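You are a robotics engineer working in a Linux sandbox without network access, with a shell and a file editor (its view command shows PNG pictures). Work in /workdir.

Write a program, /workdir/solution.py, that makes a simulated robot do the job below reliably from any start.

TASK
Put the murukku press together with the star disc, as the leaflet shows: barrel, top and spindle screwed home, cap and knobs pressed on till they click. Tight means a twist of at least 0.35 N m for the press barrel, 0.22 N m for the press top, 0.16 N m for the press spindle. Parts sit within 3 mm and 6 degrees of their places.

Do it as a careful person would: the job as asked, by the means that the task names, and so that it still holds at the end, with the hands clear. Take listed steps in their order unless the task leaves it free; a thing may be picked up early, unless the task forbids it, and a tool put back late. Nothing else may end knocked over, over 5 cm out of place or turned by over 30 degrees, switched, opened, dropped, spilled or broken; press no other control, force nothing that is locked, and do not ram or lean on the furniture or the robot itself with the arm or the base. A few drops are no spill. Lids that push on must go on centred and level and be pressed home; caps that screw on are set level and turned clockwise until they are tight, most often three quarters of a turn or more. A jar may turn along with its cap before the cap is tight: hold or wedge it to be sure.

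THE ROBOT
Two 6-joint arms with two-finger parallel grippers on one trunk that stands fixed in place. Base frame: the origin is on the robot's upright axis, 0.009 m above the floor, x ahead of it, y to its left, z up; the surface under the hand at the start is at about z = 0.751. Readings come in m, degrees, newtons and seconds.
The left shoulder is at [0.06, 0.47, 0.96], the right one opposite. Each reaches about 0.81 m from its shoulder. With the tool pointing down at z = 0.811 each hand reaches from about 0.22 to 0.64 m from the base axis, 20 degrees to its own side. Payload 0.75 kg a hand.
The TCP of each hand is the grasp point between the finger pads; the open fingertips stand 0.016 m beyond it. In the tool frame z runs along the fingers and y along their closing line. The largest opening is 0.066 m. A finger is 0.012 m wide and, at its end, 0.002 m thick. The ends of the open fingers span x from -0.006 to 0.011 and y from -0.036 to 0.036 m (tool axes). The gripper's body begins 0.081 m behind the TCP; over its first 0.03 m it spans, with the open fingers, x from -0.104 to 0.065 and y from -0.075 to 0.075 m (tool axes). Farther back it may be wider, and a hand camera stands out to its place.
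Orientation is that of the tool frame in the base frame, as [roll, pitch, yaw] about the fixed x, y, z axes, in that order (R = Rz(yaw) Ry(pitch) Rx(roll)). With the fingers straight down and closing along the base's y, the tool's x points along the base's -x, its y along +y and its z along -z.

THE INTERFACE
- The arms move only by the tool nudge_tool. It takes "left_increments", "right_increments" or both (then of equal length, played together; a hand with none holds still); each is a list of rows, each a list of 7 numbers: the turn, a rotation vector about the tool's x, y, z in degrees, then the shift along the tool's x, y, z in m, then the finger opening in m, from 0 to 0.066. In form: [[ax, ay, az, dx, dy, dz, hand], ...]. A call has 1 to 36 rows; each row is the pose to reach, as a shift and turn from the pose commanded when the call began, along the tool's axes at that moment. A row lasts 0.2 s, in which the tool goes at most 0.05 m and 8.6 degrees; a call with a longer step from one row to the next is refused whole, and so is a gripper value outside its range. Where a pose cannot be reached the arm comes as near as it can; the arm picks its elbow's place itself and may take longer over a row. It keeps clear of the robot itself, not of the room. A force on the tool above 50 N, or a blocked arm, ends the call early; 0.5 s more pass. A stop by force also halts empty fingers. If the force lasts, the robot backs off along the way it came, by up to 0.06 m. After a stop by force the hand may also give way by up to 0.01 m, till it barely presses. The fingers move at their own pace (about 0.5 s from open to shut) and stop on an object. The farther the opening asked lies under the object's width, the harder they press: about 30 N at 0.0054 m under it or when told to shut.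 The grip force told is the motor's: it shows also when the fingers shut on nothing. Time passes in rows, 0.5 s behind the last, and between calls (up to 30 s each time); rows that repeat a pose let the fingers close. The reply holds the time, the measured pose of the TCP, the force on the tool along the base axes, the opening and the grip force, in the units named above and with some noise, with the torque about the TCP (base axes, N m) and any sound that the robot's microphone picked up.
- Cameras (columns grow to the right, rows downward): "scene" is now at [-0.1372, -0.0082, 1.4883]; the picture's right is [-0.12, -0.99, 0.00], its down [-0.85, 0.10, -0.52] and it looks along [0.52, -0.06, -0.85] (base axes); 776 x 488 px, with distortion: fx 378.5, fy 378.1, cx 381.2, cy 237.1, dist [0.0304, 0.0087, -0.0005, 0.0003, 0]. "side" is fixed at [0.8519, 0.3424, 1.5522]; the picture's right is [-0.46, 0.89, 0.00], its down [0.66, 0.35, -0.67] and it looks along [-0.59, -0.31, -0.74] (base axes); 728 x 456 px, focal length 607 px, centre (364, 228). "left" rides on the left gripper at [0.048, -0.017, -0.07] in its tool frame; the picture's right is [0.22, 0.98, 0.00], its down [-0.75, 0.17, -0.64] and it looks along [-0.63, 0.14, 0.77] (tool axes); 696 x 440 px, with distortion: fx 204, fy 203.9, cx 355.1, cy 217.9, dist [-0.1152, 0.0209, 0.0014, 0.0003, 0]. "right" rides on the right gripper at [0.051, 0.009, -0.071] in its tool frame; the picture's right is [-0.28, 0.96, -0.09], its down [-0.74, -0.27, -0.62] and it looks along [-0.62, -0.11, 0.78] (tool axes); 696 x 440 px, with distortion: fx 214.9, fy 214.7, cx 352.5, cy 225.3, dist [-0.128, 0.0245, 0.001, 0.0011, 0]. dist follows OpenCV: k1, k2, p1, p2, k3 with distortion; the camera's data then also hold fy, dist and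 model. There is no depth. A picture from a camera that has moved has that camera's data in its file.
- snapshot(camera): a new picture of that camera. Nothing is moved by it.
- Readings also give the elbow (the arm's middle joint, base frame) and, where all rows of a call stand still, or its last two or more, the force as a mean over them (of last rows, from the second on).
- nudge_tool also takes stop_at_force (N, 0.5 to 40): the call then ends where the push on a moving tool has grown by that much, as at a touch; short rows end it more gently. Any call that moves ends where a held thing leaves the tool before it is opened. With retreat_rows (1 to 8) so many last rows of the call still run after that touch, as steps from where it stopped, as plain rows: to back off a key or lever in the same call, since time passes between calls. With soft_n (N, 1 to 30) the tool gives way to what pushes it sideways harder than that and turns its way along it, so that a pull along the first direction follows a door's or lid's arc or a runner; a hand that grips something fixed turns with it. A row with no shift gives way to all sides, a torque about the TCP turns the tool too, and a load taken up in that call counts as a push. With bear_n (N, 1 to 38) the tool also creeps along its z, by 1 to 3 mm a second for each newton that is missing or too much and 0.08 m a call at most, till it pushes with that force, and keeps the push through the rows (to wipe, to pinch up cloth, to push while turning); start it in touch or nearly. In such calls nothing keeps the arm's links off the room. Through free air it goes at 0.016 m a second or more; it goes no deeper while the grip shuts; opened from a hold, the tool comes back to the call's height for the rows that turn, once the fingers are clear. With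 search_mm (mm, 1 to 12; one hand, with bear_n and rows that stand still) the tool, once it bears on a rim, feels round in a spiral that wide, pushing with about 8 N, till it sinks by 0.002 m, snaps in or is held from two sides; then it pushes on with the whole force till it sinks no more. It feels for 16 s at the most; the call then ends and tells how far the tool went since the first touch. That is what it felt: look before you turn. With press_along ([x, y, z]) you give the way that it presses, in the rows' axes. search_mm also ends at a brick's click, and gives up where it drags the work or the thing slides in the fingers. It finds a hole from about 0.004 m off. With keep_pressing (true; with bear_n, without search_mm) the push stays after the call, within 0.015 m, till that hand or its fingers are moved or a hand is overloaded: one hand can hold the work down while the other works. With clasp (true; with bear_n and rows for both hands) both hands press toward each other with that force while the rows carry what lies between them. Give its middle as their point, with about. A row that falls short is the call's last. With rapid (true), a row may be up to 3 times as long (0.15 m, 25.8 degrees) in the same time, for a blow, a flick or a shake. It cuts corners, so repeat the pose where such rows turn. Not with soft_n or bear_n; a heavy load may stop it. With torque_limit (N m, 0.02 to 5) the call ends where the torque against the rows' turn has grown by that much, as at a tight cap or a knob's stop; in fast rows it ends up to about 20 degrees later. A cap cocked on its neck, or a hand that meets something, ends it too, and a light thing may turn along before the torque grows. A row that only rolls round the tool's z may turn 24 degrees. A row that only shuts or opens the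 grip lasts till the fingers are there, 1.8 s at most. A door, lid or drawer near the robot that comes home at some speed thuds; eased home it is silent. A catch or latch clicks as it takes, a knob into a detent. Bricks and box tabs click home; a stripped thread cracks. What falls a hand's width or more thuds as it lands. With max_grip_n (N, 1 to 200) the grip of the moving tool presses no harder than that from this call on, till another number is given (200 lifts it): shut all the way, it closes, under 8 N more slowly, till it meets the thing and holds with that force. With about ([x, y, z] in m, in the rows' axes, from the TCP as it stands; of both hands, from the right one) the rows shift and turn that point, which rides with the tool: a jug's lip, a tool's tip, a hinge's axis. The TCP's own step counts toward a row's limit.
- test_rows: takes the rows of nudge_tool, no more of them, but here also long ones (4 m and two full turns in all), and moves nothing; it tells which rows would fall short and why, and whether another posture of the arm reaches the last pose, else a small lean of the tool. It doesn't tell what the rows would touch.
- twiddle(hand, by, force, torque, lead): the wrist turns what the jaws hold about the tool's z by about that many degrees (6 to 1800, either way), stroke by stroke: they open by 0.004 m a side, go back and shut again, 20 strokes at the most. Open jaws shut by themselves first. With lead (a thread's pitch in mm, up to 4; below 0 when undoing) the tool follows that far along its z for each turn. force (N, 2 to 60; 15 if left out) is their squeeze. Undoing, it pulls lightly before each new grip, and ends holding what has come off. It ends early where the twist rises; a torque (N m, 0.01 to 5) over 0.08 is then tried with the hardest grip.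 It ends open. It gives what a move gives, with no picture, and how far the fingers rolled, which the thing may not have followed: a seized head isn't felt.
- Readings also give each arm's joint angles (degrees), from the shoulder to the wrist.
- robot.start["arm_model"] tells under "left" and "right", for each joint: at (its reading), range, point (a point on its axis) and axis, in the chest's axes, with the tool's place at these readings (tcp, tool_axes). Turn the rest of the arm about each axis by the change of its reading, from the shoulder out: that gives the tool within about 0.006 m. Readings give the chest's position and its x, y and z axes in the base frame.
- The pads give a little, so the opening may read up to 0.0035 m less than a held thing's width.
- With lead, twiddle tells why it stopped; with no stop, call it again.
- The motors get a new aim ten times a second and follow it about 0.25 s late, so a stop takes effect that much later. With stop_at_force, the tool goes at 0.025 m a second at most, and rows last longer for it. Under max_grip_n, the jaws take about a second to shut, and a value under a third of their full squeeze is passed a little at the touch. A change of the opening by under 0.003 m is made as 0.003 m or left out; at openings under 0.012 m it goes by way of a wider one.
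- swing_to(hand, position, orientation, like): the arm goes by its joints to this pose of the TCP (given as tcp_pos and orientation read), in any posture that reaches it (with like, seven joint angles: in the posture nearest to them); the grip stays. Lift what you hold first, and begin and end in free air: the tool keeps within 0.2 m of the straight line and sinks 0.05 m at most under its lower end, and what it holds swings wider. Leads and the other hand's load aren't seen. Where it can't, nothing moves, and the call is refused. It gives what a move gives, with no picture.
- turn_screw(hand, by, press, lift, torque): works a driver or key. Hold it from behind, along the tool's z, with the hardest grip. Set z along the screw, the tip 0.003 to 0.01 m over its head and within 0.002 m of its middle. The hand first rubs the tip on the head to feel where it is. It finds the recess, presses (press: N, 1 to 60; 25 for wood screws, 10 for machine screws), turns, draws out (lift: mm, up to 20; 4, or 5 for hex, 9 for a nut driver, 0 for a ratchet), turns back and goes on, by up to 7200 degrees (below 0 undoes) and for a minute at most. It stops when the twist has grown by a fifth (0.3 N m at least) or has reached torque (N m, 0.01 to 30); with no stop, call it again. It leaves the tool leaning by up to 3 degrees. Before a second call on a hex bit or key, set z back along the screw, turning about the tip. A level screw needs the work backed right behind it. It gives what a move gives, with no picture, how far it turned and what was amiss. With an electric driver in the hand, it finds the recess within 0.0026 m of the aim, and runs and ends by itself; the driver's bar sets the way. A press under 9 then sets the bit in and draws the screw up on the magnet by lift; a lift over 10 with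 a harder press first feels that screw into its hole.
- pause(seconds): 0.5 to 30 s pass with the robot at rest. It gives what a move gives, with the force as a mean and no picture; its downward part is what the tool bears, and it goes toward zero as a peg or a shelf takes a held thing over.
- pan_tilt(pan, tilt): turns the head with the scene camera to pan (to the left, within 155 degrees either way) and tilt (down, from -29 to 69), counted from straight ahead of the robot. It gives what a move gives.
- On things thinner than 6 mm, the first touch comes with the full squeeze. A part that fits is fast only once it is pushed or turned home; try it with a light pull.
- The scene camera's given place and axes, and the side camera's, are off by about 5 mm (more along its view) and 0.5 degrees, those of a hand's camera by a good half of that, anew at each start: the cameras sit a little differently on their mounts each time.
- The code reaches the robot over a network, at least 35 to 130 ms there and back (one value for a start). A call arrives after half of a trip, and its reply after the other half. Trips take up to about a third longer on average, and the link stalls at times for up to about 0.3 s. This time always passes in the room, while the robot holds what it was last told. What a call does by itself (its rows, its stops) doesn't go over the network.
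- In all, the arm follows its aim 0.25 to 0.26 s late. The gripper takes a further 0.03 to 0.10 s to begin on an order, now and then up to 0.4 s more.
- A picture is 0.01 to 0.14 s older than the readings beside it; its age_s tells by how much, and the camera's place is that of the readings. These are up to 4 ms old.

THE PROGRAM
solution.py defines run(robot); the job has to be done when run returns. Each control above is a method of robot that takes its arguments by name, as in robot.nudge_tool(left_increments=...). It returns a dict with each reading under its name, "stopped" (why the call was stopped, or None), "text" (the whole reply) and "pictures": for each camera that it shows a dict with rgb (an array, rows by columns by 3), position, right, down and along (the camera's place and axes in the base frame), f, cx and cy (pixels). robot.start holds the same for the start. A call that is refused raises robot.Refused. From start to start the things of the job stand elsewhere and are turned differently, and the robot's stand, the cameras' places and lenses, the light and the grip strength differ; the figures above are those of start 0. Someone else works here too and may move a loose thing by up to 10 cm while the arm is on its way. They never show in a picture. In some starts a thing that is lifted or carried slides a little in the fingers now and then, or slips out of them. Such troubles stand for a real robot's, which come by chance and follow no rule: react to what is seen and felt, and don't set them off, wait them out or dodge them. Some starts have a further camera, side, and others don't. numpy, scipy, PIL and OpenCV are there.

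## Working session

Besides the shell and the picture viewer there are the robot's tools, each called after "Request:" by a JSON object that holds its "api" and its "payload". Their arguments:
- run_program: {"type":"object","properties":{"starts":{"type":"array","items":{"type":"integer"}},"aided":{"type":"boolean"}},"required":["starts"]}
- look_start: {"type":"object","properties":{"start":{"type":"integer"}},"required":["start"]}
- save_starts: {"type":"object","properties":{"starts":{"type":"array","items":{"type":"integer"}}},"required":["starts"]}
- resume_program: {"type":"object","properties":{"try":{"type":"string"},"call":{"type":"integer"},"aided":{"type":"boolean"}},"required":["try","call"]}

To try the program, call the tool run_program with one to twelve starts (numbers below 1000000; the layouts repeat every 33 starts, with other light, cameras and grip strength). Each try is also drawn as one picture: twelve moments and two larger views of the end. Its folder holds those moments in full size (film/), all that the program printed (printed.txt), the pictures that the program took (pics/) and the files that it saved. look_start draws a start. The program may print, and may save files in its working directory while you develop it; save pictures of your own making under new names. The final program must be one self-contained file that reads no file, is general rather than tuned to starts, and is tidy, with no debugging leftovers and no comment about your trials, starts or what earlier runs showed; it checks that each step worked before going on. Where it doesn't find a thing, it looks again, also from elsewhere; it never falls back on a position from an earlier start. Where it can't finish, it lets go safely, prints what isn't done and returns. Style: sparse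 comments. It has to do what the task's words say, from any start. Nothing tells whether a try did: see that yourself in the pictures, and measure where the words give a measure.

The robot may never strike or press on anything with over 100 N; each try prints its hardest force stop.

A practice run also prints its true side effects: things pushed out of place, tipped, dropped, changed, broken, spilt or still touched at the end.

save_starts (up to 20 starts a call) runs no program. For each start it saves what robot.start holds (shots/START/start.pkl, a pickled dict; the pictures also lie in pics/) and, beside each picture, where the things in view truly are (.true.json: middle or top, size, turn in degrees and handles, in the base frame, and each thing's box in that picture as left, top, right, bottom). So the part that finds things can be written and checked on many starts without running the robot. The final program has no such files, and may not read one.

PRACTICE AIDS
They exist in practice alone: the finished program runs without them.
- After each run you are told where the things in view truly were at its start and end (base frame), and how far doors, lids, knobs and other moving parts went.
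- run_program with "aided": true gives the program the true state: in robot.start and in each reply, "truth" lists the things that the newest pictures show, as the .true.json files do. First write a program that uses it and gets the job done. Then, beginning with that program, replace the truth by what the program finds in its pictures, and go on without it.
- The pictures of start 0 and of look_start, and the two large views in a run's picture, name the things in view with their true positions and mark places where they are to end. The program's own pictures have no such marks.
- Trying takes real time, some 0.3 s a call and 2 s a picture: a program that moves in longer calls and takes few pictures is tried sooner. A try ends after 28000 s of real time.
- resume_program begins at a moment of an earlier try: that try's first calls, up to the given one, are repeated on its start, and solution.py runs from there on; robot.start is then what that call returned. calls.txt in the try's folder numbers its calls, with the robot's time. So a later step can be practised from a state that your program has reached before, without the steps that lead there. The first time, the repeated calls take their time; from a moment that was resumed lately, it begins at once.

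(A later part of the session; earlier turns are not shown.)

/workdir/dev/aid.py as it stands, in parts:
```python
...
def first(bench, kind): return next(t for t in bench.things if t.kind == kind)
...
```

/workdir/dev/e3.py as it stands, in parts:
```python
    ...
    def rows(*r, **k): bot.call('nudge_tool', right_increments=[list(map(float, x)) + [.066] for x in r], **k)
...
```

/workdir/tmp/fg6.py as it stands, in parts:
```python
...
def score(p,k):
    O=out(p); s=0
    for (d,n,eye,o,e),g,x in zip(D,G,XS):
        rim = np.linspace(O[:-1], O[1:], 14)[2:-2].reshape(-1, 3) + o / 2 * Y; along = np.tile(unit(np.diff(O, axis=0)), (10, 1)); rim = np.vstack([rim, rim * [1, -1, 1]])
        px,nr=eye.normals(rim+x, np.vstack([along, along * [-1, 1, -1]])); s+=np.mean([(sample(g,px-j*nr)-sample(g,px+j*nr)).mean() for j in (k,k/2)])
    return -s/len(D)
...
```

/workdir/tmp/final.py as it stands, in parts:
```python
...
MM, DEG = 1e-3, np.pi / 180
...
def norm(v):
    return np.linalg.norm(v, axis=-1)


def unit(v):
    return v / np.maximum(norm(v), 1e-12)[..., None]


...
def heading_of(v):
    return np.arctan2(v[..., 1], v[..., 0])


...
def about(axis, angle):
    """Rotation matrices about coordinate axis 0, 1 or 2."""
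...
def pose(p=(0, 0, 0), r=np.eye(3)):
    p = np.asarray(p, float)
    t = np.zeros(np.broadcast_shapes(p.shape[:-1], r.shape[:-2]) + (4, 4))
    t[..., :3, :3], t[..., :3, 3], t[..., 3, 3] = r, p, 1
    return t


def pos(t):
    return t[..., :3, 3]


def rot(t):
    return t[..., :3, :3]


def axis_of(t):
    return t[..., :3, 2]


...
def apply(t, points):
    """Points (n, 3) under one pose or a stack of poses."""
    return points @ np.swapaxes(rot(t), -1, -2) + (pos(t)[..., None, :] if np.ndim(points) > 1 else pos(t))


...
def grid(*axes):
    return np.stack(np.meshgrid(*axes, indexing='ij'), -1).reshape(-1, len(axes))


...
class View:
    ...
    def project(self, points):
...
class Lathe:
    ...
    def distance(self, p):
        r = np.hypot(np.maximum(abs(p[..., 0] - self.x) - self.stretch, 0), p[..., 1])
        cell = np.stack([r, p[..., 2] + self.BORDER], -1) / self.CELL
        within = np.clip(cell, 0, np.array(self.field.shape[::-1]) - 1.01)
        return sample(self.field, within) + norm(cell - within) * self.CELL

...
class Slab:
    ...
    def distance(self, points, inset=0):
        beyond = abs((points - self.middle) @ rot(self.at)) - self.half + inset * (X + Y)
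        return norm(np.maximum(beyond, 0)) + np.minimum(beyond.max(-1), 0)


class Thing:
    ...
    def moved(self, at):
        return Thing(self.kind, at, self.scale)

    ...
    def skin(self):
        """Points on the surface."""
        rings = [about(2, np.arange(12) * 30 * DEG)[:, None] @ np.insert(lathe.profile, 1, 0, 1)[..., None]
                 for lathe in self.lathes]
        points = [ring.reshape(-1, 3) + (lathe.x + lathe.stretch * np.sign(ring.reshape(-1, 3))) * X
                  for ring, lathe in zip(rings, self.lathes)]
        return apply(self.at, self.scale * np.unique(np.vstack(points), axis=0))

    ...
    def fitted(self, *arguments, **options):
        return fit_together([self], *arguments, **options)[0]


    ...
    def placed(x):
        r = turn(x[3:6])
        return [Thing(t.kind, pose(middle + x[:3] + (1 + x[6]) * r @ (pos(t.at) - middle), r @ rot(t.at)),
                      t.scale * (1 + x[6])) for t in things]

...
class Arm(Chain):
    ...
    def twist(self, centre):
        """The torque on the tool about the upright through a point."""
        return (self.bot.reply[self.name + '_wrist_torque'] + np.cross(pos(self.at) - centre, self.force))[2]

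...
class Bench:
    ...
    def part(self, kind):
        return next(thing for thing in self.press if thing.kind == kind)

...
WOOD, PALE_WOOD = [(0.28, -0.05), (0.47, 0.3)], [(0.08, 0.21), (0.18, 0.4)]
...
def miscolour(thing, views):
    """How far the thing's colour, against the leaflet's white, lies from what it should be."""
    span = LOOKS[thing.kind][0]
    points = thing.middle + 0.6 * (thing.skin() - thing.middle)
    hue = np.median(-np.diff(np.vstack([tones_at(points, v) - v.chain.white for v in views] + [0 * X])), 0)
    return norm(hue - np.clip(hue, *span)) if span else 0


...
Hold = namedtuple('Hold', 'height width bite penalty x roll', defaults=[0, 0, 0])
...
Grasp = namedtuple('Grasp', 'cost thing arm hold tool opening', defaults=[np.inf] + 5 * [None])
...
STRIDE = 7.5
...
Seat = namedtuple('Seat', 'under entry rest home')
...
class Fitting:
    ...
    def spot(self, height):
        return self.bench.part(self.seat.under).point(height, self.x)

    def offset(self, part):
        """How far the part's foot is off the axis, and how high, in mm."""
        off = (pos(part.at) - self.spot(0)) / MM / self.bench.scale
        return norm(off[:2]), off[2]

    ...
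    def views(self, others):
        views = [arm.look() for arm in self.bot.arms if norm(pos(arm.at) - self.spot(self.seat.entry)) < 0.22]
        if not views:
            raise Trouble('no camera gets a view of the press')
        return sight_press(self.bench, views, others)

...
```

```bash
cd /workdir && sed -n 1830,2282p tmp/final.py
```

```text
        self.arc, self.dip = 75 * (kind == 'spindle'), (58 if kind == 'disc' else 22) * DEG
        self.rises = np.linspace(0, max(self.seat.entry - self.seat.rest, 0) + 24, 3) * MM
        self.onward, self.bot.heard = cache(self.onward), ''
        if kind == 'knob':
            away_from = next((t.middle for t in bench.press if t.kind == 'knob'), 0 * X)
            self.x = max((PIN, -PIN), key=lambda x: norm(bench.part('handle').point(0, x) - away_from))

    def spot(self, height):
        return self.bench.part(self.seat.under).point(height, self.x)

    def offset(self, part):
        """How far the part's foot is off the axis, and how high, in mm."""
        off = (pos(part.at) - self.spot(0)) / MM / self.bench.scale
        return norm(off[:2]), off[2]

    @property
    def carried(self):
        if not self.arm.holding:
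            raise Trouble('it slipped out of the fingers')
        return self.arm.load.moved(self.arm.at @ self.arm.load.at)

    def onward(self, arm, hold):
        there = Thing(self.kind, pose(self.spot(self.seat.rest)), self.bench.scale)
        costs = grasp_costs(self.bench, arm, grasps(there, hold, LEANS, np.arange(0, 360, 15) * DEG),
                            opening_for(there, hold, 8), self.rises)
        return with_arc(costs, self.arc // 15).min(1) + 1.3 * abs(LEANS - BEST_LEAN.get(self.kind, 40 * DEG))

    def fetch(self):
        bench = self.bench
        for number in range(8):
            for arm in self.bot.arms:
                bench.park(arm)
            if self.misses < 2 and not any(t.kind == self.kind for t in bench.loose):
                search(bench)
            things = [t for t in bench.loose if t.kind == self.kind]
            if not things:
                self.misses += 1
                raise Trouble('it is not to be seen')
            grasp, rest = min((plan_grasp(bench, t, self.onward) for t in things), key=lambda g: g.cost), None
            if grasp.cost > 18:
                cost, first, place = min((plan_shift(bench, t, self.onward) for t in things), key=lambda plan: plan[0])
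                if cost + 6 < grasp.cost:
                    grasp, rest = first, place
            if not grasp.arm:
                bench.loose, self.misses = [t for t in bench.loose if t not in things], self.misses + 1
                raise Trouble('no hand can take hold of it')
            self.arm = grasp.arm
            if pick_up(bench, grasp):
                if not rest:
                    return
                set_down(bench, self.arm, rest)
            elif number % 3 == 2:
                bench.loose = [t for t in bench.loose if t.kind != self.kind]
        raise Trouble('it could not be picked up')

    def views(self, others):
        views = [arm.look() for arm in self.bot.arms if norm(pos(arm.at) - self.spot(self.seat.entry)) < 0.22]
        if not views:
            raise Trouble('no camera gets a view of the press')
        return sight_press(self.bench, views, others)

    def sight_load(self, widely=False):
        """Finds anew how the load sits in the fingers, as seen against its seat."""
        arm, load = self.arm, self.arm.load
        views = [view.relative(arm.at) for view in self.views([self.carried])]
        press = [thing.moved(inverse(arm.at) @ thing.at) for thing in self.bench.press]
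        if self.kind == 'cap':
            hovering = self.offset(self.carried)[1] > self.seat.entry + 2
            load, score = crossing(load, sorted(views, key=lambda view: view.chain is not arm)[:1 + hovering], press)
        else:
            slips = np.array([0, -11, 11, -23, 23, -36, 36] if widely else [0]) * DEG
            guesses = [load.moved(turned(load.at, about(1, slip), load.point(arm.hold.height))) for slip in slips]
            load, score = likeliest(guesses, views, 2.5 * MM, np.array([1.5, 2.5, 1.5]) * (1 + widely) * DEG, press)
        if score < 0.16:
            raise Trouble('it is not seen in the fingers')
        arm.load = load

    def aimed(self, height):
        """The tool pose, near the present one, that holds the load upright at this height over its seat."""
        r = uprighting(axis_of(self.carried.at)) @ rot(self.arm.at)
        return pose(self.spot(height) - r @ pos(self.arm.load.at), r)

    def offer(self):
        """Brings the load over its seat, with the other hand looking on."""
        bench, arm = self.bench, self.arm
        for _ in range(3):
            bench.park(arm.other)
            tool = place_for(bench, arm, pose(self.spot(self.seat.rest)), self.rises + 2.5 * MM, self.arc)
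            bench.go(arm, arm.solve(shifted(tool, self.rises[-1] * Z), arm.solve(tool)[4]), arm.load)
            arm.plans = list(self.first_stroke(tool))
            bench.placed = [self.carried, arm.load.moved(tool @ arm.load.at)]
            watch(bench, arm.other, self.spot(self.seat.entry + 8))
            bench.placed = []
            self.sight_load(widely=True)
            if self.carried.tilt < 7 * DEG:
                return
        raise Trouble('it keeps slipping in the fingers')

    def lowest(self):
        """How low the load may be taken; the disc and the piston go as far as the fingers can follow."""
        if self.kind not in ('disc', 'piston'):
            return self.seat.rest - 2.5
        heights = np.arange(self.seat.rest + 5, self.seat.home, -0.5)
        fingers = apply(np.array([self.aimed(h) for h in heights]), hand_balls(self.arm.opening + 6 * MM)[:, :3])
        room = self.bench.part(self.seat.under).distance(fingers).min(1)
        return heights[np.minimum.accumulate(room) > 2.5 * MM].min(initial=heights[0])

    def lower(self, aside):
        """Lets the load down into its seat. Tells if it went in."""
        arm, entry, lowest = self.arm, self.seat.entry, self.lowest()
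        hover = max(entry + 2.8, lowest)
        if self.offset(self.carried)[1] < entry:
            arm.move(shifted(arm.at, (self.spot(hover + 4) - pos(self.carried.at)) * Z), 0.006)
        arm.move(self.aimed(hover + 4), 0.006)
        self.sight_load()
        arm.settle(shifted(self.aimed(hover), aside), self.spot(hover), 10, up=1.4 * MM)
        if self.kind == 'disc':
            return self.offset(self.carried)[0] < 0.9
        bias, stalls, height = arm.bias, 0, self.offset(self.carried)[1]
        while stalls < 6 and height > lowest + 1.5:
            goal = max(height - (2.5 if height > entry - 4 else 6), lowest)
            arm.creep(shifted(self.aimed(goal), aside), self.spot(goal))
            height, before = self.offset(self.carried)[1], height
            stalls = 0 if before - height > 0.5 else stalls + (1 if height > entry + 1.2 else 3)
        arm.bias = bias
        self.sight_load()
        return self.seated()

    def seated(self):
        """Tells if the load is in its seat. The spindle's thread may catch at its very tip."""
        (off, height), (_, entry, rest, _) = self.offset(self.carried), self.seat
        highest = entry + 1.5 if self.kind == 'spindle' else rest + min(2.2, 0.55 * (entry - rest))
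        return height < highest and off < 2.6 + 0.3 * max(entry - height - 2.5, 0)

    def first_stroke(self, tool):
        """The postures of a clockwise turn from this tool pose, as far as the arm gets."""
        path = self.arm.solve(turned(tool, about(2, -np.arange(0, self.arc + 1, STRIDE) * DEG), self.spot(0)), self.arm.q[4])
        good = (self.arm.slack(path) > 0) & (abs(np.diff(path, axis=0, prepend=path[:1])).max(1) < 30 * DEG)
        good &= self.bench.gaps(self.arm, path, self.arm.opening + 0.01).min(1) > 2 * MM
        return path[:max(np.cumprod(good).sum(), 1)]

    def insert(self):
        arm = self.arm
        self.offer()
        for reach, heading in [(0, 0), (0, 0), (0.9, 0), (0.9, 120), (0.9, 240), (1.7, 60), (1.7, 180), (1.7, 300)]:
            if self.lower(reach * MM * about(2, heading * DEG)[:, 0]):
                break
        else:
            raise Trouble('it does not go in')
        if self.arc:
            arm.follow(self.first_stroke(self.aimed(self.offset(self.carried)[1] - 4)))
        if self.kind == 'cap':
            self.push(40)
        self.part, self.bench.placed = self.carried, [self.carried]
        draw_back(arm, arm.opening + (0.006 if self.kind == 'piston' else 0.011))
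        self.inspect()

    def inspect(self):
        """Finds how the part sits on the press."""
        (_, entry, rest, home), height = self.seat, self.offset(self.part)[1]
        heights = [np.clip(height, home, entry)] if self.kind in THREADS else sorted({home, min(rest, entry), height})
        upright = uprighting(axis_of(self.part.at)) @ rot(self.part.at)
        guesses = [self.part.moved(pose(self.spot(height), upright)) for height in heights]
        views = self.views(guesses[:1])
        guesses = [self.part.moved(pose(self.spot(height), about(2, yaw * DEG) @ upright))
                   for height, yaw in grid(heights, range(0, 180 if self.kind == 'handle' else 1, 12))]
        part, score = likeliest(guesses, views, np.array([0.7, 0.7, 3]) * MM, np.array([1.5, 1.5, 4]) * DEG, self.bench.press)
        if score < 0.33 and self.kind in THREADS:
            cocked = [part.moved(pose(self.spot(entry), about(2, yaw * DEG) @ about(0, 15 * DEG))) for yaw in range(0, 360, 60)]
            other = likeliest(cocked, views, 3 * MM, 4 * DEG, self.bench.press)
            part, score = other if other[1] > score + 0.1 else (part, score)
        # The empty stand has rims like the disc's, but not its colour.
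        empty = self.kind == 'disc' and miscolour(part, [max(views, key=lambda v: unit(pos(v.pose) - part.middle)[2])]) > 0.1
        if empty or score < {'barrel': 0.25, 'top': 0.25, 'cap': 0.3}.get(self.kind, 0.16):
            raise Trouble('it is not seen on the press')
        self.part, self.bench.placed = part, [part]

    @property
    def home(self):
        off, height = self.offset(self.part)
        leeway = 4.5 if self.clicked or self.kind == 'disc' else 2.2
        return off < leeway and -4 < height - self.seat.home < 2.2 and self.part.tilt < 5 * DEG

    @property
    def clicked(self):
        """A knob may lever the cap off, with a pop; then both have to click."""
        return self.bot.heard.count('snap') > self.bot.heard.count('pop')

    def push(self, most):
        """Presses down ever harder till it clicks; off the axis, a little inward and clockwise, so the press stays put."""
        arm = self.arm
        aim, q, start = arm.aim, arm.q, pos(arm.at)
        inward = (self.bench.press[0].middle - self.spot(0)) * [1, 1, 0] / (PIN * MM)
        way = 0.2 * inward + 0.1 * np.cross(Z, inward) + 0.12 * unit((start - arm.shoulder) * [1, 1, 0]) - Z
        for asked in [*np.arange(3, min(most, 36), 4), most]:
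            drift = (pos(arm.at) - start) * [1, 1, 0]
            if self.clicked or norm(drift) > 6 * MM or (start - pos(arm.at))[2] > 6 * MM:
                break
            if arm.send([aim + arm.bending(q, np.r_[asked * way - 0.8 * drift / MM, 0, 0, 0])] * 3):
                break
        arm.follow([q])

    def clear(self):
        """Parks both arms, the one farther from the press first."""
        for arm in sorted(self.bot.arms, key=lambda arm: arm is self.arm):
            self.bench.park(arm)

    def look_again(self):
        watch(self.bench, self.arm.other, self.spot(self.seat.entry), self.dip)
        self.inspect()

    def take_hold(self, tool, width, opening):
        """Grips the part, higher up if the fingers meet its ledge. Returns how much higher, in mm."""
        for lift in (0, 2.5, 5, 7.5):
            target = shifted(tool, lift * MM * Z)
            self.arm.move(target)
            self.arm.settle(target, pos(target), 3, across=0.6 * MM, up=MM)
            if abs(self.arm.grip(0) - width + MM) < 3 * MM:
                return lift
            self.arm.grip(opening)
        raise Trouble('the fingers did not close on it')

    def straddle(self, stroke, height, opening, far):
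        """Brings the open fingers round the part. Returns where in the stroke they are."""
        tools = shifted(stroke, self.spot(height + 4))
        entry, way_out = plan_entry(self.bench, self.arm, tools, opening, far)
        come_to(self.bench, self.arm, tools[entry], opening, way_out, 1)
        self.views([self.part])
        target = shifted(stroke[entry], self.spot(height + 4))
        self.arm.move(target)
        if norm(pos(self.arm.at) - pos(target)) > 9 * MM:
            raise Trouble('the fingers do not get round it')
        return entry

    def homeward(self):
        """The stand may creep with each stroke; a whole stroke leads it back by this much."""
        off = (self.bench.station - self.spot(0)) * [1, 1, 0]
        return unit(off) * np.clip((norm(off) - 8 * MM) / 2, 0, 6 * MM)

    def screw(self):
        """Turns the part, stroke by stroke, down its thread. Returns the twist that it took in the end."""
        bench, (pitch, ledge, width, tight, *_), home = self.bench, THREADS[self.kind], self.seat.home
        width, height = width * MM * bench.scale, self.offset(self.part)[1]
        opening, far = min(width + 0.014, WIDE), self.part.height - ledge * MM + 0.008
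        self.clear()
        arm, stroke = self.arm, _ = plan_strokes(bench, self.part, ledge, opening)
        done = self.straddle(stroke, height, opening, far)
        # The twist is read true only with the wrist in the plane of the arm.
        aside = np.cross(axis_of(stroke), unit(self.spot(0) - arm.shoulder))[:, 2]
        probe = np.argmin(abs(aside[1:-1]) - 1e-4 * np.arange(len(stroke) - 2))
        lead, counted, limit, best, tries, snug = pitch * STRIDE / 360, height, tight + 0.05, 0, 0, False
        for _ in range(60):
            to_go = int((min(height, counted + 1) - home) / lead)
            ending = snug or to_go < probe + 8
            last = probe if ending else min(len(stroke) - 1, to_go)
            first = last if snug else max(last - max(to_go, 10), 0)
            back = np.linspace(done, first, abs(done - first) + 1).round().astype(int)
            arm.track(arm.solve(shifted(stroke[back], self.spot(height + 4)), 1), 0)
            lift = self.take_hold(shifted(stroke[first], self.spot(height)), width, opening)
            height, counted = height + lift, counted + lift
            sunk = lead * np.arange(last - first + 1)
            steps = np.outer(sunk, self.homeward() / len(stroke) / lead - MM * Z)
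            path = arm.solve(shifted(stroke[first:last + 1], self.spot(height) + steps), 1)
            stopped = not snug and arm.follow(path, 2, 4, torque_limit=limit)
            reached = norm(path - arm.q).argmin()
            height, counted, done = height - sunk[reached], min(counted, height) - 0.7 * sunk[reached], first + reached
            due = snug or ending and not stopped and (min(height, counted + 1) < home - 0.3 or arm.twist(self.spot(0)) > 0.13)
            twist = self.tighten(tight + 0.17) if due else 0
            best, tries = max(best, twist), tries + (twist > min(tight - 0.03, 0.2))
            arm.grip(opening)
            arm.anchor()
            if twist > tight + 0.17 - 0.04 * tries or tries > 3 or counted < home - 1 - 1.5 * pitch:
                break
            snug, limit = stopped and height < home + 1.5, limit + 0.07 * stopped
            part = self.part.moved(pose(self.spot(max(height, home))))
            views = self.views([part])
            part = part.moved(pose(self.spot(max(height, home))))
            self.part = part.fitted(views, np.array([0.1, 0.1, 2]) * MM, others=bench.press)
            height = np.clip(self.offset(self.part)[1], home, self.seat.entry)
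        draw_back(arm, opening, plan_entry(bench, arm, shifted(stroke[[done]], self.spot(height + 4)), opening, far)[1])
        self.part = self.part.moved(pose(self.spot(max(height, home))))
        bench.placed = [self.part]
        return best

    def tighten(self, wanted):
        """Twists the gripped part, bearing down harder while the stand turns along. Returns the twist that it took."""
        *_, most, ramp = THREADS[self.kind]
        arm, foot, start, twists, push = self.arm, self.spot(0), self.arm.at, [0, 0], most / 3
        ahead = arm.relaxed() - arm.q
        for step in range(16):
            tool = turned(start, about(2, -1.25 * step * DEG), foot)
            drift = pos(arm.at) - pos(tool)
            q = arm.solve(shifted(tool, max(drift[2], -6 * MM) * Z), 1)
            force = -push * Z - 0.5 * drift * [1, 1, 0] / MM
            if arm.send([q + ahead + arm.bending(q, np.r_[force, 0, 0, 0])] * 4):
                break
            twists.append(arm.twist(foot))
            if min(twists[-2:]) > wanted or step > 3 and max(twists[-3:]) < 0.12:
                break
            push = min(push + min(ramp * (twists[-1] < twists[-2] + 0.1), 0.6 * (38 - norm(arm.force))), most)
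        arm.send([arm.q + ahead] * 2)
        self.bench.press = [t.moved(shifted(t.at, drift * [1, 1, 0])) for t in self.bench.press]
        return sorted(twists)[-2]

    def drop_handle(self):
        """Pushes the bar round with a fingertip, so that the handle drops once it matches the hexagon."""
        angles = heading_of(rot(self.part.at)[:, 0]) + np.linspace(50, -50, 46) * DEG
        self.clear()
        self.bench.placed = []
        paths = [self.spot(self.seat.rest + 3.5) + 0.026 * self.bench.scale * about(2, angles + end)[..., 0] for end in (0, np.pi)]
        arm, tools = self.arm, _ = plan_touch(self.bench, paths)
        self.bench.placed = [self.part]
        come_to(self.bench, arm, tools[0], 0)
        arm.move(tools[0], 0.005)
        arm.settle(tools[0], pos(tools[0]), 3, across=MM, up=0.7 * MM)
        arm.follow(arm.solve(tools, arm.q[4]))
        draw_back(arm, 0)
        arm.grip(WIDE)
        self.look_again()
        # Aslant, it jams on its way down till the higher side is pressed.
        for x in sorted((20, -20), key=lambda x: -self.part.point(0, x)[2]):
            if not self.home and self.offset(self.part)[1] < self.seat.rest - 1.5:
                self.press_on(7, x)

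    def press_on(self, most=0, x=0):
        """Presses on the part's top or bar with shut fingertips, or else rubs it lightly round to free it from a rim."""
        self.clear()
        top = self.part.point(8, x) if x else apply(self.part.at, self.part.height * Z)
        arm, (tool,) = self.arm, _ = plan_touch(self.bench, [top[None]])
        corners = apply(tool, np.vstack([FINGER[0], FINGER[0] * [1, -1, 1]]))
        tool = shifted(tool, top - corners[corners[:, 2] < corners[:, 2].min() + 0.3 * MM].mean(0))
        come_to(self.bench, arm, tool, 0)
        arm.move(shifted(tool, 0.004 * Z), 0.005)
        arm.settle(shifted(tool, 0.003 * Z), pos(tool), 4, across=0.6 * MM)
        arm.move(shifted(tool, -0.002 * Z), 0.002)
        if most:
            self.push(most)
        else:
            circle = 5 * MM * about(2, np.arange(0, 720, 30) * DEG)[..., 0] - 0.003 * Z
            arm.follow(arm.solve(shifted(tool, circle), arm.q[4]), 1, 3)
        draw_back(arm, 0)
        arm.grip(WIDE)
        self.look_again()

    def pinch(self):
        """Squeezes the knob onto the bar between the fingers; a push from above would lever the cap off."""
        self.clear()
        arm, tool = self.arm, _ = plan_pinch(self.bench, (self.spot(0) + self.part.point(31)) / 2)
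        come_to(self.bench, arm, tool, WIDE, -0.035 * axis_of(tool))
        arm.move(tool)
        arm.settle(tool, pos(tool), 3, across=0.8 * MM, up=MM)
        arm.grip(0)
        arm.send([arm.aim] * 4)
        draw_back(arm, WIDE, -0.035 * axis_of(tool))
        self.look_again()

    def fasten(self):
        if self.kind in THREADS:
            if not self.home or self.twist < THREADS[self.kind].tight:
                self.twist, self.rounds = self.screw(), self.rounds + 1
                self.look_again()
            if self.twist < THREADS[self.kind].tight:
                if self.rounds < 2 or not self.home:
                    raise Trouble('it is not tight')
                self.bench.doubts.append(f'The {self.kind} is home, but was not felt to be tight.')
        elif self.kind == 'handle' and not self.home:
            self.drop_handle()
        elif self.kind in ('cap', 'knob') and not self.clicked:
            self.rounds += 1
            if self.kind == 'knob' and self.rounds % 3:
                self.pinch()
            else:
                self.press_on(min(38 + 6 * self.rounds, 60) if self.kind == 'cap' else 44)
            if 'snap' not in self.bot.heard:
                if self.rounds < 4 or not self.home:
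                    raise Trouble('it did not click')
                self.bench.doubts.append(f'The {self.kind} is home, but was not heard to click.')
        elif not self.home:
            self.press_on()
        if not self.home:
            raise Trouble('it does not sit in its place')

    def lodged(self):
        if self.offset(self.carried)[0] < 3:
            with suppress(Trouble):
                self.sight_load(widely=True)
                return self.carried.tilt < 6 * DEG and self.seated()
        return False

    def recover(self):
        """Frees the hands and finds out where the part has got to."""
        bench, arm = self.bench, self.arm
        if arm and arm.load and (not arm.holding or self.lodged()):
            part, arm.load = arm.load.moved(arm.at @ arm.load.at), None
            self.part = part if self.offset(part)[0] < 30 else None
        free_hands(bench)
        if bench.lost:
            search(bench)
        if self.part:
            bench.placed = [self.part.moved(pose(self.spot(min(self.offset(self.part)[1], self.seat.entry)), rot(self.part.at)))]
            for arm in self.bot.arms:
                watch(bench, arm, self.spot(self.seat.entry), self.dip)
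            try:
                self.inspect()
            except Trouble:
                self.part = self.part if bench.lost or self.twist or self.clicked else None
            self.clear()
        if bench.lost:
            raise Trouble('the press is not to be seen')
        askew = self.part and (self.part.tilt > 6 * DEG or self.offset(self.part)[0] > 3) and not self.home
        if askew and self.kind != 'disc':
            bench.loose.append(self.part)
            self.part = None
        bench.placed = [self.part] if self.part else []

    def carry_out(self):
        for attempt in range(7):
            try:
                if attempt:
                    self.recover()
                if not self.part:
                    self.fetch()
                    self.insert()
                self.fasten()
                break
            except Trouble as trouble:
                print(f'{self.kind}: {trouble}')
        else:
            raise Trouble(f'the {self.kind} could not be fitted')
        yaw = heading_of(rot(self.part.at)[:, 0])
        height = (self.offset(self.part)[1] + self.seat.home) / 2
        self.bench.press.append(self.part.moved(pose(self.spot(height), about(2, yaw))))
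        self.bench.placed, self.bench.snags = [], []
        self.clear()
        if self.kind == 'knob' and 'pop' in self.bot.heard and not self.clicked:
            cap = Fitting(self.bench, 'cap')
            cap.part = self.bench.part('cap')
            self.bench.press.remove(cap.part)
            cap.carry_out()


def run(robot):
    bench = Bench(Bot(robot))
    try:
        survey(bench)
        for kind in STEPS:
            Fitting(bench, kind).carry_out()
        print('The press is put together.', *bench.doubts)
    except Trouble as trouble:
        print(f'Stopped: {trouble}. Not done:', ', '.join(bench.wanted))
        if bench.press:
            with suppress(Trouble):
                free_hands(bench)
```

```bash
cd /workdir && cp tmp/final.py tmp/final_before.py && awk 'length>120 {print NR": "$0}' tmp/final.py; cat mkfinal.py; cat tmp/ed.py
```

```text
177:                               np.arctan2(s * m[..., 1, 2], s * m[..., 0, 2]), s * np.arccos(np.clip(m[..., 2, 2], -1, 1)),
561:     things = fit_together([t.moved(moves[order[0]] @ t.at) for t in things], views, shift, tilt / 3, (2, 1.3, 1), others)
592:     'piston': [Lathe([(0, 0), (20, 0), (21.2, 1), (21.2, 8.3), (7, 8.3), (7, 57.3), (10, 57.3), (10, 72.2), (0, 72.2)])],
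637:         inner, outer, paper = (np.vstack([sample(white, view.project(apply(some, p))) for some in np.array_split(t, 50)])
761:     on_table = plane_tracks(views, pose([pos(card)[0] - 0.28, -0.62, ROUGH_TABLE + 0.005]), (0.54, 1.2), 1.3 * MM, 3 * MM)
903:         rows = np.max([norm(steps[:, :3]) / 0.04, norm(steps[:, 3:]) / (7 * DEG), abs(np.diff(line.T)).max(0) / (7 * DEG)], 0)
906:         shares = np.interp(np.cumsum(speed) / speed.sum() * rows.sum(), np.r_[0, np.cumsum(rows)], np.linspace(0, 1, 41))
921:         self.bias = np.clip(self.bias + (path[-1] - self.q) * [np.full(6, 0.3), 0.2 * self.going], -0.6 * DEG, 0.6 * DEG)
1006:         return pose([*pos(self.card)[:2], self.level], about(2, heading_of(-axis_of(self.card)))) @ pose([-0.085, -0.12, 0])
1017:         """The press's loose parts, the boards' rims and the stand's legs may be brushed, so these count as less solid."""
1039:         known = [t.skin() for t in self.solids] + [apply(b.at, grid([-1, 1], [-1, 1], [0]) * b.half) for b in self.boards]
1152:     q = arm.solve(pose(p, about(2, heading_of(p - arm.shoulder)) @ about(1, -lean) @ about(0, roll) @ about(2, yaw) @ DOWN), 1)
1192:          'handle': (GREY, [0, 90, 133]), 'cap': (GREY, [0, 90, 180]), 'peg': (PALE_WOOD, [0]), 'knob': (WOOD, [0, 88, 180]),
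1287:                 for (*cell, k), channel, weight in zip(((points + lift) / self.CELL).round().astype(int), channels, weights):
1288:                     into, source = (tuple(slice(max(s * d, 0), n + min(s * d, 0)) for d, n in zip(cell, shape)) for s in (-1, 1))
1289:                     cv2.scaleAdd(self.grain[min(k, len(self.grain) - 1), channel][source], weight, score[into], score[into])
1348:     turns = [[t.moved(turned(t.at, r, stand.middle)) for t in bench.press] for r in about(2, np.arange(0, 360, 2.5) * DEG)]
1359:     shapes = [thing for size in ([0.93, 1, 1.07] if kind == 'disc' else [1]) for thing in resting(kind, size * bench.scale)]
1379:     """What is not on the press yet, wherever and however it lies, the clearest first. Tells if all its parts were found."""
1391:             if all(norm(thing.middle - t.middle) > 0.016 and t.distance(thing.skin()).min() > -4 * MM for t in bench.loose):
1498:                     costs = grasp_costs(bench, arm, tools[some], opening, (0, 0.012, 0.028, 0.045), thing=thing, skip=skip)
1501:                         best = Grasp(costs.min(), thing, arm, hold, tools[some].reshape(-1, 4, 4)[costs.argmin()], opening)
1507:     scores, fits = zip(*(scan([guess], views, shift, tilt * (k > 0), others) for k, guess in enumerate(guesses[:1] + guesses)))
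1513:     """A held thing too small to show its distance and tilt: where the second view sees it on the first's line of sight."""
1518:         fit = thing.moved(shifted(thing.at, shifts[scores.argmax()])).fitted(views[:1], 0.7 * MM, others=others, growth=0.04)
1692:     marks = np.array([point] + [apply(t.at, t.height * Z) for t in bench.placed[-1:]])[:, None] + grid(*[[-0.022, 0, 0.022]] * 3)
1732:             tools = grasps(part.moved(pose(pos(part.at))), Hold(ledge, 0, 3), [lean], -np.arange(0, 360, STRIDE) * DEG)[0]
1751:     costs = [sum(bench.cost(arm, shifted(tools, share * step), opening, [0], wrist=1) for share in (0.3, 0.6, 1)) for step in steps]
1814: SEATS = {'disc': Seat('stand', 76, 82, 64.6), 'barrel': Seat('stand', 76, 72.8, 66.3), 'piston': Seat('barrel', 75, 25, 0),
1816:          'handle': Seat('spindle', 81, 70.6, 61), 'cap': Seat('spindle', 81, 75.3, 74.8), 'knob': Seat('handle', 24, 14.5, 8.5)}
1966:         path = self.arm.solve(turned(tool, about(2, -np.arange(0, self.arc + 1, STRIDE) * DEG), self.spot(0)), self.arm.q[4])
1996:         part, score = likeliest(guesses, views, np.array([0.7, 0.7, 3]) * MM, np.array([1.5, 1.5, 4]) * DEG, self.bench.press)
1998:             cocked = [part.moved(pose(self.spot(entry), about(2, yaw * DEG) @ about(0, 15 * DEG))) for yaw in range(0, 360, 60)]
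2002:         empty = self.kind == 'disc' and miscolour(part, [max(views, key=lambda v: unit(pos(v.pose) - part.middle)[2])]) > 0.1
2019:         """Presses down ever harder till it clicks; off the axis, a little inward and clockwise, so the press stays put."""
2096:             due = snug or ending and not stopped and (min(height, counted + 1) < home - 0.3 or arm.twist(self.spot(0)) > 0.13)
2139:         paths = [self.spot(self.seat.rest + 3.5) + 0.026 * self.bench.scale * about(2, angles + end)[..., 0] for end in (0, np.pi)]
2155:         """Presses on the part's top or bar with shut fingertips, or else rubs it lightly round to free it from a rim."""
2229:             bench.placed = [self.part.moved(pose(self.spot(min(self.offset(self.part)[1], self.seat.entry)), rot(self.part.at)))]
import glob,re,ast,sys,collections
s=''.join(open(f).read() for f in sorted(glob.glob('/workdir/src/[0-9]*.py')))
s=''.join(l for l in s.splitlines(True) if not l.lstrip().startswith('note('))
ast.parse(s); open(sys.argv[1],'w').write(s)
W=collections.Counter(re.findall(r'[A-Za-z_]\w*',s))
print('unused',[n for n in re.findall(r'^\s*(?:def|class) (\w+)',s,re.M)+re.findall(r'\b([A-Z_]{2,})\b',s) if W[n]<2])
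L=[len(l) for l in s.splitlines()]; print('lines',len(L),'>120:',sum(x>120 for x in L),'max',max(L),[w for w in('note','open','truth','say') if W[w]])
import re
def sub(f,a,b,n=1):
    f=[x for x in __import__('glob').glob('/workdir/src/%s*'%f)][0] if f[0].isdigit() else f
    s=open(f).read(); assert s.count(a)>=1,('missing',a); assert n==0 or s.count(a)==n,('count',s.count(a),a); open(f,'w').write(s.replace(a,b))
def fun(f,name,new):
    """replace a def (function or method) by new text"""
    f=[x for x in __import__('glob').glob('/workdir/src/%s*'%f)][0]
    s=open(f).read(); m=re.search(r'^( *)def %s\(.*\n(?:(?:\1 +.*)?\n)*'%name,s,re.M); assert m,name
    old=m.group(0); tail=old[len(old.rstrip('\n')):]
    open(f,'w').write(s.replace(old,new.strip('\n')+tail if new else ''))
```

```bash
cd /workdir && cat > tmp/wrapl.py <<'EOF'
import glob
files=sorted(glob.glob('/workdir/src/[0-9]*.py'))
def sub(a,b):
    hit=[f for f in files if a in open(f).read()]
    assert len(hit)==1,(len(hit),a)
    s=open(hit[0]).read(); assert s.count(a)==1,a
    open(hit[0],'w').write(s.replace(a,b))
def brk(before, after):
    """break the line between these texts, aligned with the innermost open bracket"""
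    a=before+' '+after
    hit=[f for f in files if a in open(f).read()]
    assert len(hit)==1,(len(hit),a)
    s=open(hit[0]).read(); assert s.count(a)==1,a
    i=s.index(a)+len(before); j=s.rfind('\n',0,i)+1
    st=[]
    for k,c in enumerate(s[j:i]):
        if c in '([{': st.append(k)
        elif c in ')]}': st.pop()
    open(hit[0],'w').write(s[:i]+'\n'+' '*(st[-1]+1)+s[i+1:])
sub("np.arctan2(s * m[..., 1, 2], s * m[..., 0, 2]), s * np.arccos","np.arctan2(s * m[..., 1, 2], s * m[..., 0, 2]),\n                              s * np.arccos")
brk("[t.moved(moves[order[0]] @ t.at) for t in things],","views, shift")
brk("(7, 57.3), (10, 57.3),","(10, 72.2)")
brk("view.project(apply(some, p)))","for some in")
brk("ROUGH_TABLE + 0.005]),","(0.54, 1.2)")
brk("norm(steps[:, 3:]) / (7 * DEG),","abs(np.diff(line.T))")
brk("speed.sum() * rows.sum(),","np.r_[0, np.cumsum(rows)]")
brk("0.2 * self.going],","-0.6 * DEG")
sub("""        return pose([*pos(self.card)[:2], self.level], about(2, heading_of(-axis_of(self.card)))) @ pose([-0.085, -0.12, 0])""",
"""        return (pose([*pos(self.card)[:2], self.level], about(2, heading_of(-axis_of(self.card))))
                @ pose([-0.085, -0.12, 0]))""")
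sub("The press's loose parts, the boards' rims and the stand's legs may be brushed, so these count as less solid.",
    "Loose parts, the boards' rims and the stand's legs may be brushed, so these count as less solid.")
sub("""        known = [t.skin() for t in self.solids] + [apply(b.at, grid([-1, 1], [-1, 1], [0]) * b.half) for b in self.boards]""",
"""        known = ([t.skin() for t in self.solids]
                 + [apply(b.at, grid([-1, 1], [-1, 1], [0]) * b.half) for b in self.boards])""")
brk("about(2, heading_of(p - arm.shoulder))","@ about(1, -lean) @ about(0, roll)")
sub("""'peg': (PALE_WOOD, [0]), 'knob': (WOOD, [0, 88, 180]),
         'spindle'""","""'peg': (PALE_WOOD, [0]),
         'knob': (WOOD, [0, 88, 180]), 'spindle'""")
brk(".round().astype(int),","channels, weights):")
brk("for d, n in zip(cell, shape))","for s in (-1, 1))")
brk("channel][source], weight,","score[into], score[into])")
brk("for t in bench.press]","for r in about(2, np.arange(0, 360, 2.5)")
brk("if kind == 'disc' else [1])","for thing in resting")
sub("What is not on the press yet, wherever and however it lies, the clearest first. Tells if all its parts were found.",
    "Finds what is not on the press yet, however it lies, the clearest first. Tells if no part is missing.")
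brk("all(norm(thing.middle - t.middle) > 0.016 and t.distance(thing.skin()).min() > -4 * MM","for t in bench.loose):")
brk("(0, 0.012, 0.028, 0.045),","thing=thing, skip=skip)")
brk("Grasp(costs.min(), thing, arm, hold,","tools[some]")
brk("tilt * (k > 0), others)","for k, guess")
sub("A held thing too small to show its distance and tilt: where the second view sees it on the first's line of sight.",
    "Places a small held thing where the second view sees it on the first one's line of sight.")
sub("""shifts[scores.argmax()])).fitted(views[:1], 0.7""","""shifts[scores.argmax()])).fitted(
            views[:1], 0.7""")
sub("""    marks = np.array([point] + [apply(t.at, t.height * Z) for t in bench.placed[-1:]])[:, None] + grid(*[[-0.022, 0, 0.022]] * 3)""",
"""    marks = (np.array([point] + [apply(t.at, t.height * Z) for t in bench.placed[-1:]])[:, None]
             + grid(*[[-0.022, 0, 0.022]] * 3))""")
brk("Hold(ledge, 0, 3), [lean],","-np.arange(0, 360, STRIDE)")
brk("for share in (0.3, 0.6, 1))","for step in steps]")
sub("""Seat('stand', 76, 72.8, 66.3), 'piston': Seat('barrel', 75, 25, 0),
         'top': Seat('barrel', 75, 69.2, 63.3), 'spindle': Seat('top', 34.3, 29.6, 9.9),
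         'handle': Seat('spindle', 81, 70.6, 61), 'cap':""","""Seat('stand', 76, 72.8, 66.3),
         'piston': Seat('barrel', 75, 25, 0), 'top': Seat('barrel', 75, 69.2, 63.3),
         'spindle': Seat('top', 34.3, 29.6, 9.9), 'handle': Seat('spindle', 81, 70.6, 61),
         'cap':""")
brk("self.arc + 1, STRIDE) * DEG), self.spot(0)),","self.arm.q[4])")
brk("np.array([1.5, 1.5, 4]) * DEG,","self.bench.press)")
brk("about(0, 15 * DEG)))","for yaw in range(0, 360, 60)]")
sub("""        empty = self.kind == 'disc' and miscolour(part, [max(views, key=lambda v: unit(pos(v.pose) - part.middle)[2])]) > 0.1""",
"""        empty = (self.kind == 'disc'
                 and miscolour(part, [max(views, key=lambda v: unit(pos(v.pose) - part.middle)[2])]) > 0.1)""")
sub("Presses down ever harder till it clicks; off the axis, a little inward and clockwise, so the press stays put.",
    "Presses down ever harder till it clicks; off the axis also inward and clockwise, so the press stays put.")
brk("(min(height, counted + 1) < home - 0.3","or arm.twist(self.spot(0)) > 0.13)")
brk("about(2, angles + end)[..., 0]","for end in (0, np.pi)]")
sub("Presses on the part's top or bar with shut fingertips, or else rubs it lightly round to free it from a rim.",
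    "Presses on the part's top or bar with shut fingertips, or else rubs it round to free it from a rim.")
brk("pose(self.spot(min(self.offset(self.part)[1], self.seat.entry)),","rot(self.part.at)))]")
EOF
python tmp/wrapl.py && python mkfinal.py tmp/final.py && python - <<'EOF'
import ast
def d(f):
    t=ast.parse(open(f).read())
    for n in ast.walk(t):
        if isinstance(n,(ast.FunctionDef,ast.ClassDef,ast.Module)) and ast.get_docstring(n): n.body[0].value.value=''
    return ast.dump(t)
print('same tree', d('/workdir/tmp/final.py')==d('/workdir/tmp/final_before.py'))
EOF
cp tmp/final.py solution.py; cat dev/main.py; cat mk.sh; cat tmp/ok.py; df -h /workdir | tail -1; free -m
```

```text
unused ['SIFT', 'RANSAC']
lines 2314 >120: 0 max 120 ['open']
same tree True

_B = []
_N = {'stand': 'press stand', 'disc': 'star disc', 'piston': 'press piston', 'handle': 'cross handle', 'barrel': 'press barrel', 'top': 'press top', 'spindle': 'press spindle', 'cap': 'spindle cap', 'knob': 'wooden knob'}
def note(*a):
    b = _B[0]; T = b.bot.robot.truth; x = []
    if T and a[0].strip() in ('load', 'INSPECT', 'TIGHT', 'TROUBLE', 'stroke'):
        st = [t for t in T if t['name'] == 'press stand']; k = STEPS[min(len(b.press) - 1, 8)]; ps = [t for t in T if t['name'] == _N[k]]
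        if st and ps:
            p = max(ps, key=lambda t: t['centre'][2]); x = ['T', np.int32(np.round((np.array(p['centre']) - st[0]['centre']) / MM)), 'y%d t%d' % (p['yaw'], p['tilt']), 'S', np.int32(np.round(np.array(st[0]['centre'][:2]) / MM)), 'y%d' % st[0]['yaw']]
    say(*[np.round(v, 1) if isinstance(v, np.ndarray) else v for v in a], *x)
def _key(r): return 'mark_%d_%d_%d.pkl' % (r['clock'], r['left_tcp_pos'][2] * 1e3, r['right_tcp_pos'][2] * 1e3)
def mark(b, name):
    r = b.bot.call('pause', seconds=.5); tt = lambda l: [(t.kind, t.at, t.scale) for t in l]
    _pk.dump((r['clock'], r['left_tcp_pos'] + r['right_tcp_pos'], b.level, b.scale, b.card, b.front, tt(b.press), tt(b.loose), [(x.at, x.half * 2 / MM) for x in b.boards],
              [{k: getattr(a, k) for k in ('errors', 'askew', 'aim', 'bias', 'going', 'asked', 'white', 'parked')} | {'eye': vars(a.eye) | {'chain': None}} for a in b.bot.arms],
              {k: b.bot.robot.start[k] for k in ('arm_model', 'pictures', 'chest position')}), open('mark_%d.pkl' % b.bot.robot.n, 'wb'))
def restore(robot):
    import glob
    S = [_pk.load(open(f, 'rb')) for f in glob.glob('/workdir/runs/%s*/mark_*.pkl' % open('/workdir/tmp/from').read().strip())]; r = robot.start
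    S = min(S, key=lambda s: abs(s[0] - r['clock']) + 1e3 * norm(np.subtract(s[1], r['left_tcp_pos'] + r['right_tcp_pos']))); say('resumed', S[0], r['clock'])
    r.update(S[-1]); b = Bench(Bot(robot)); b.level, b.scale, b.card, b.front = S[2:6]; b.unseen = 0; b.station = S[6][0][1][:3, 3]
    b.press, b.loose = [[Thing(*t) for t in l] for l in S[6:8]]; b.boards = [Slab(*x) for x in S[8]]
    for a, d in zip(b.bot.arms, S[9]): vars(a.eye).update(d.pop('eye')); vars(a).update(d)
    return b
_T0 = _time.time()
cv2.setNumThreads(1)
import fcntl as _fc
_relief, _loose, _lock = relief_of, find_loose, []
def relief_of(*a):
    try:
        _lock.clear(); _lock.append(open('/workdir/src/' + ('10_geom.py', '15_hand.py', '20_view.py')[_os.getpid() % 3])); _fc.flock(_lock[0], _fc.LOCK_EX)
    except OSError as e: say('nolock', e)
    return _relief(*a)
def find_loose(*a):
    r = _loose(*a); _lock.clear(); a[1].grain = None; say('FOUND', r, a[0].bot.robot.n); return r
def run(robot):
    robot = Rec(robot)
    try:
        if robot.start['clock'] > 1: bench = restore(robot); _B.append(bench)
        else: bench = Bench(Bot(robot)); _B.append(bench); survey(bench); mark(bench, 'survey')
        for kind in STEPS[len(bench.press) - 1:]:
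            say('====', kind); Fitting(bench, kind).carry_out(); mark(bench, kind)
        say('ALL DONE')
    except Exception:
        say(*[l for l in _tb.format_exc().split('\n') if '~' not in l and '^' not in l][-5:])
#!/bin/sh
cd /workdir && cat src/[0-9]*.py dev/rec.py "$@" > solution.py && python -m py_compile solution.py
"""ok.py NNN: what the tries printed"""
import glob,sys
for d in sorted(glob.glob('/workdir/runs/%s*'%sys.argv[1])): print(d.split('_')[-1], open(d+'/printed.txt').read().strip().replace('\n',' | ')[-150:])
/dev/vda        252G   19G   63G  24% /
               total        used        free      shared  buff/cache   available
Mem:            3984         448        3028          13         804        3536
Swap:              0           0           0
```

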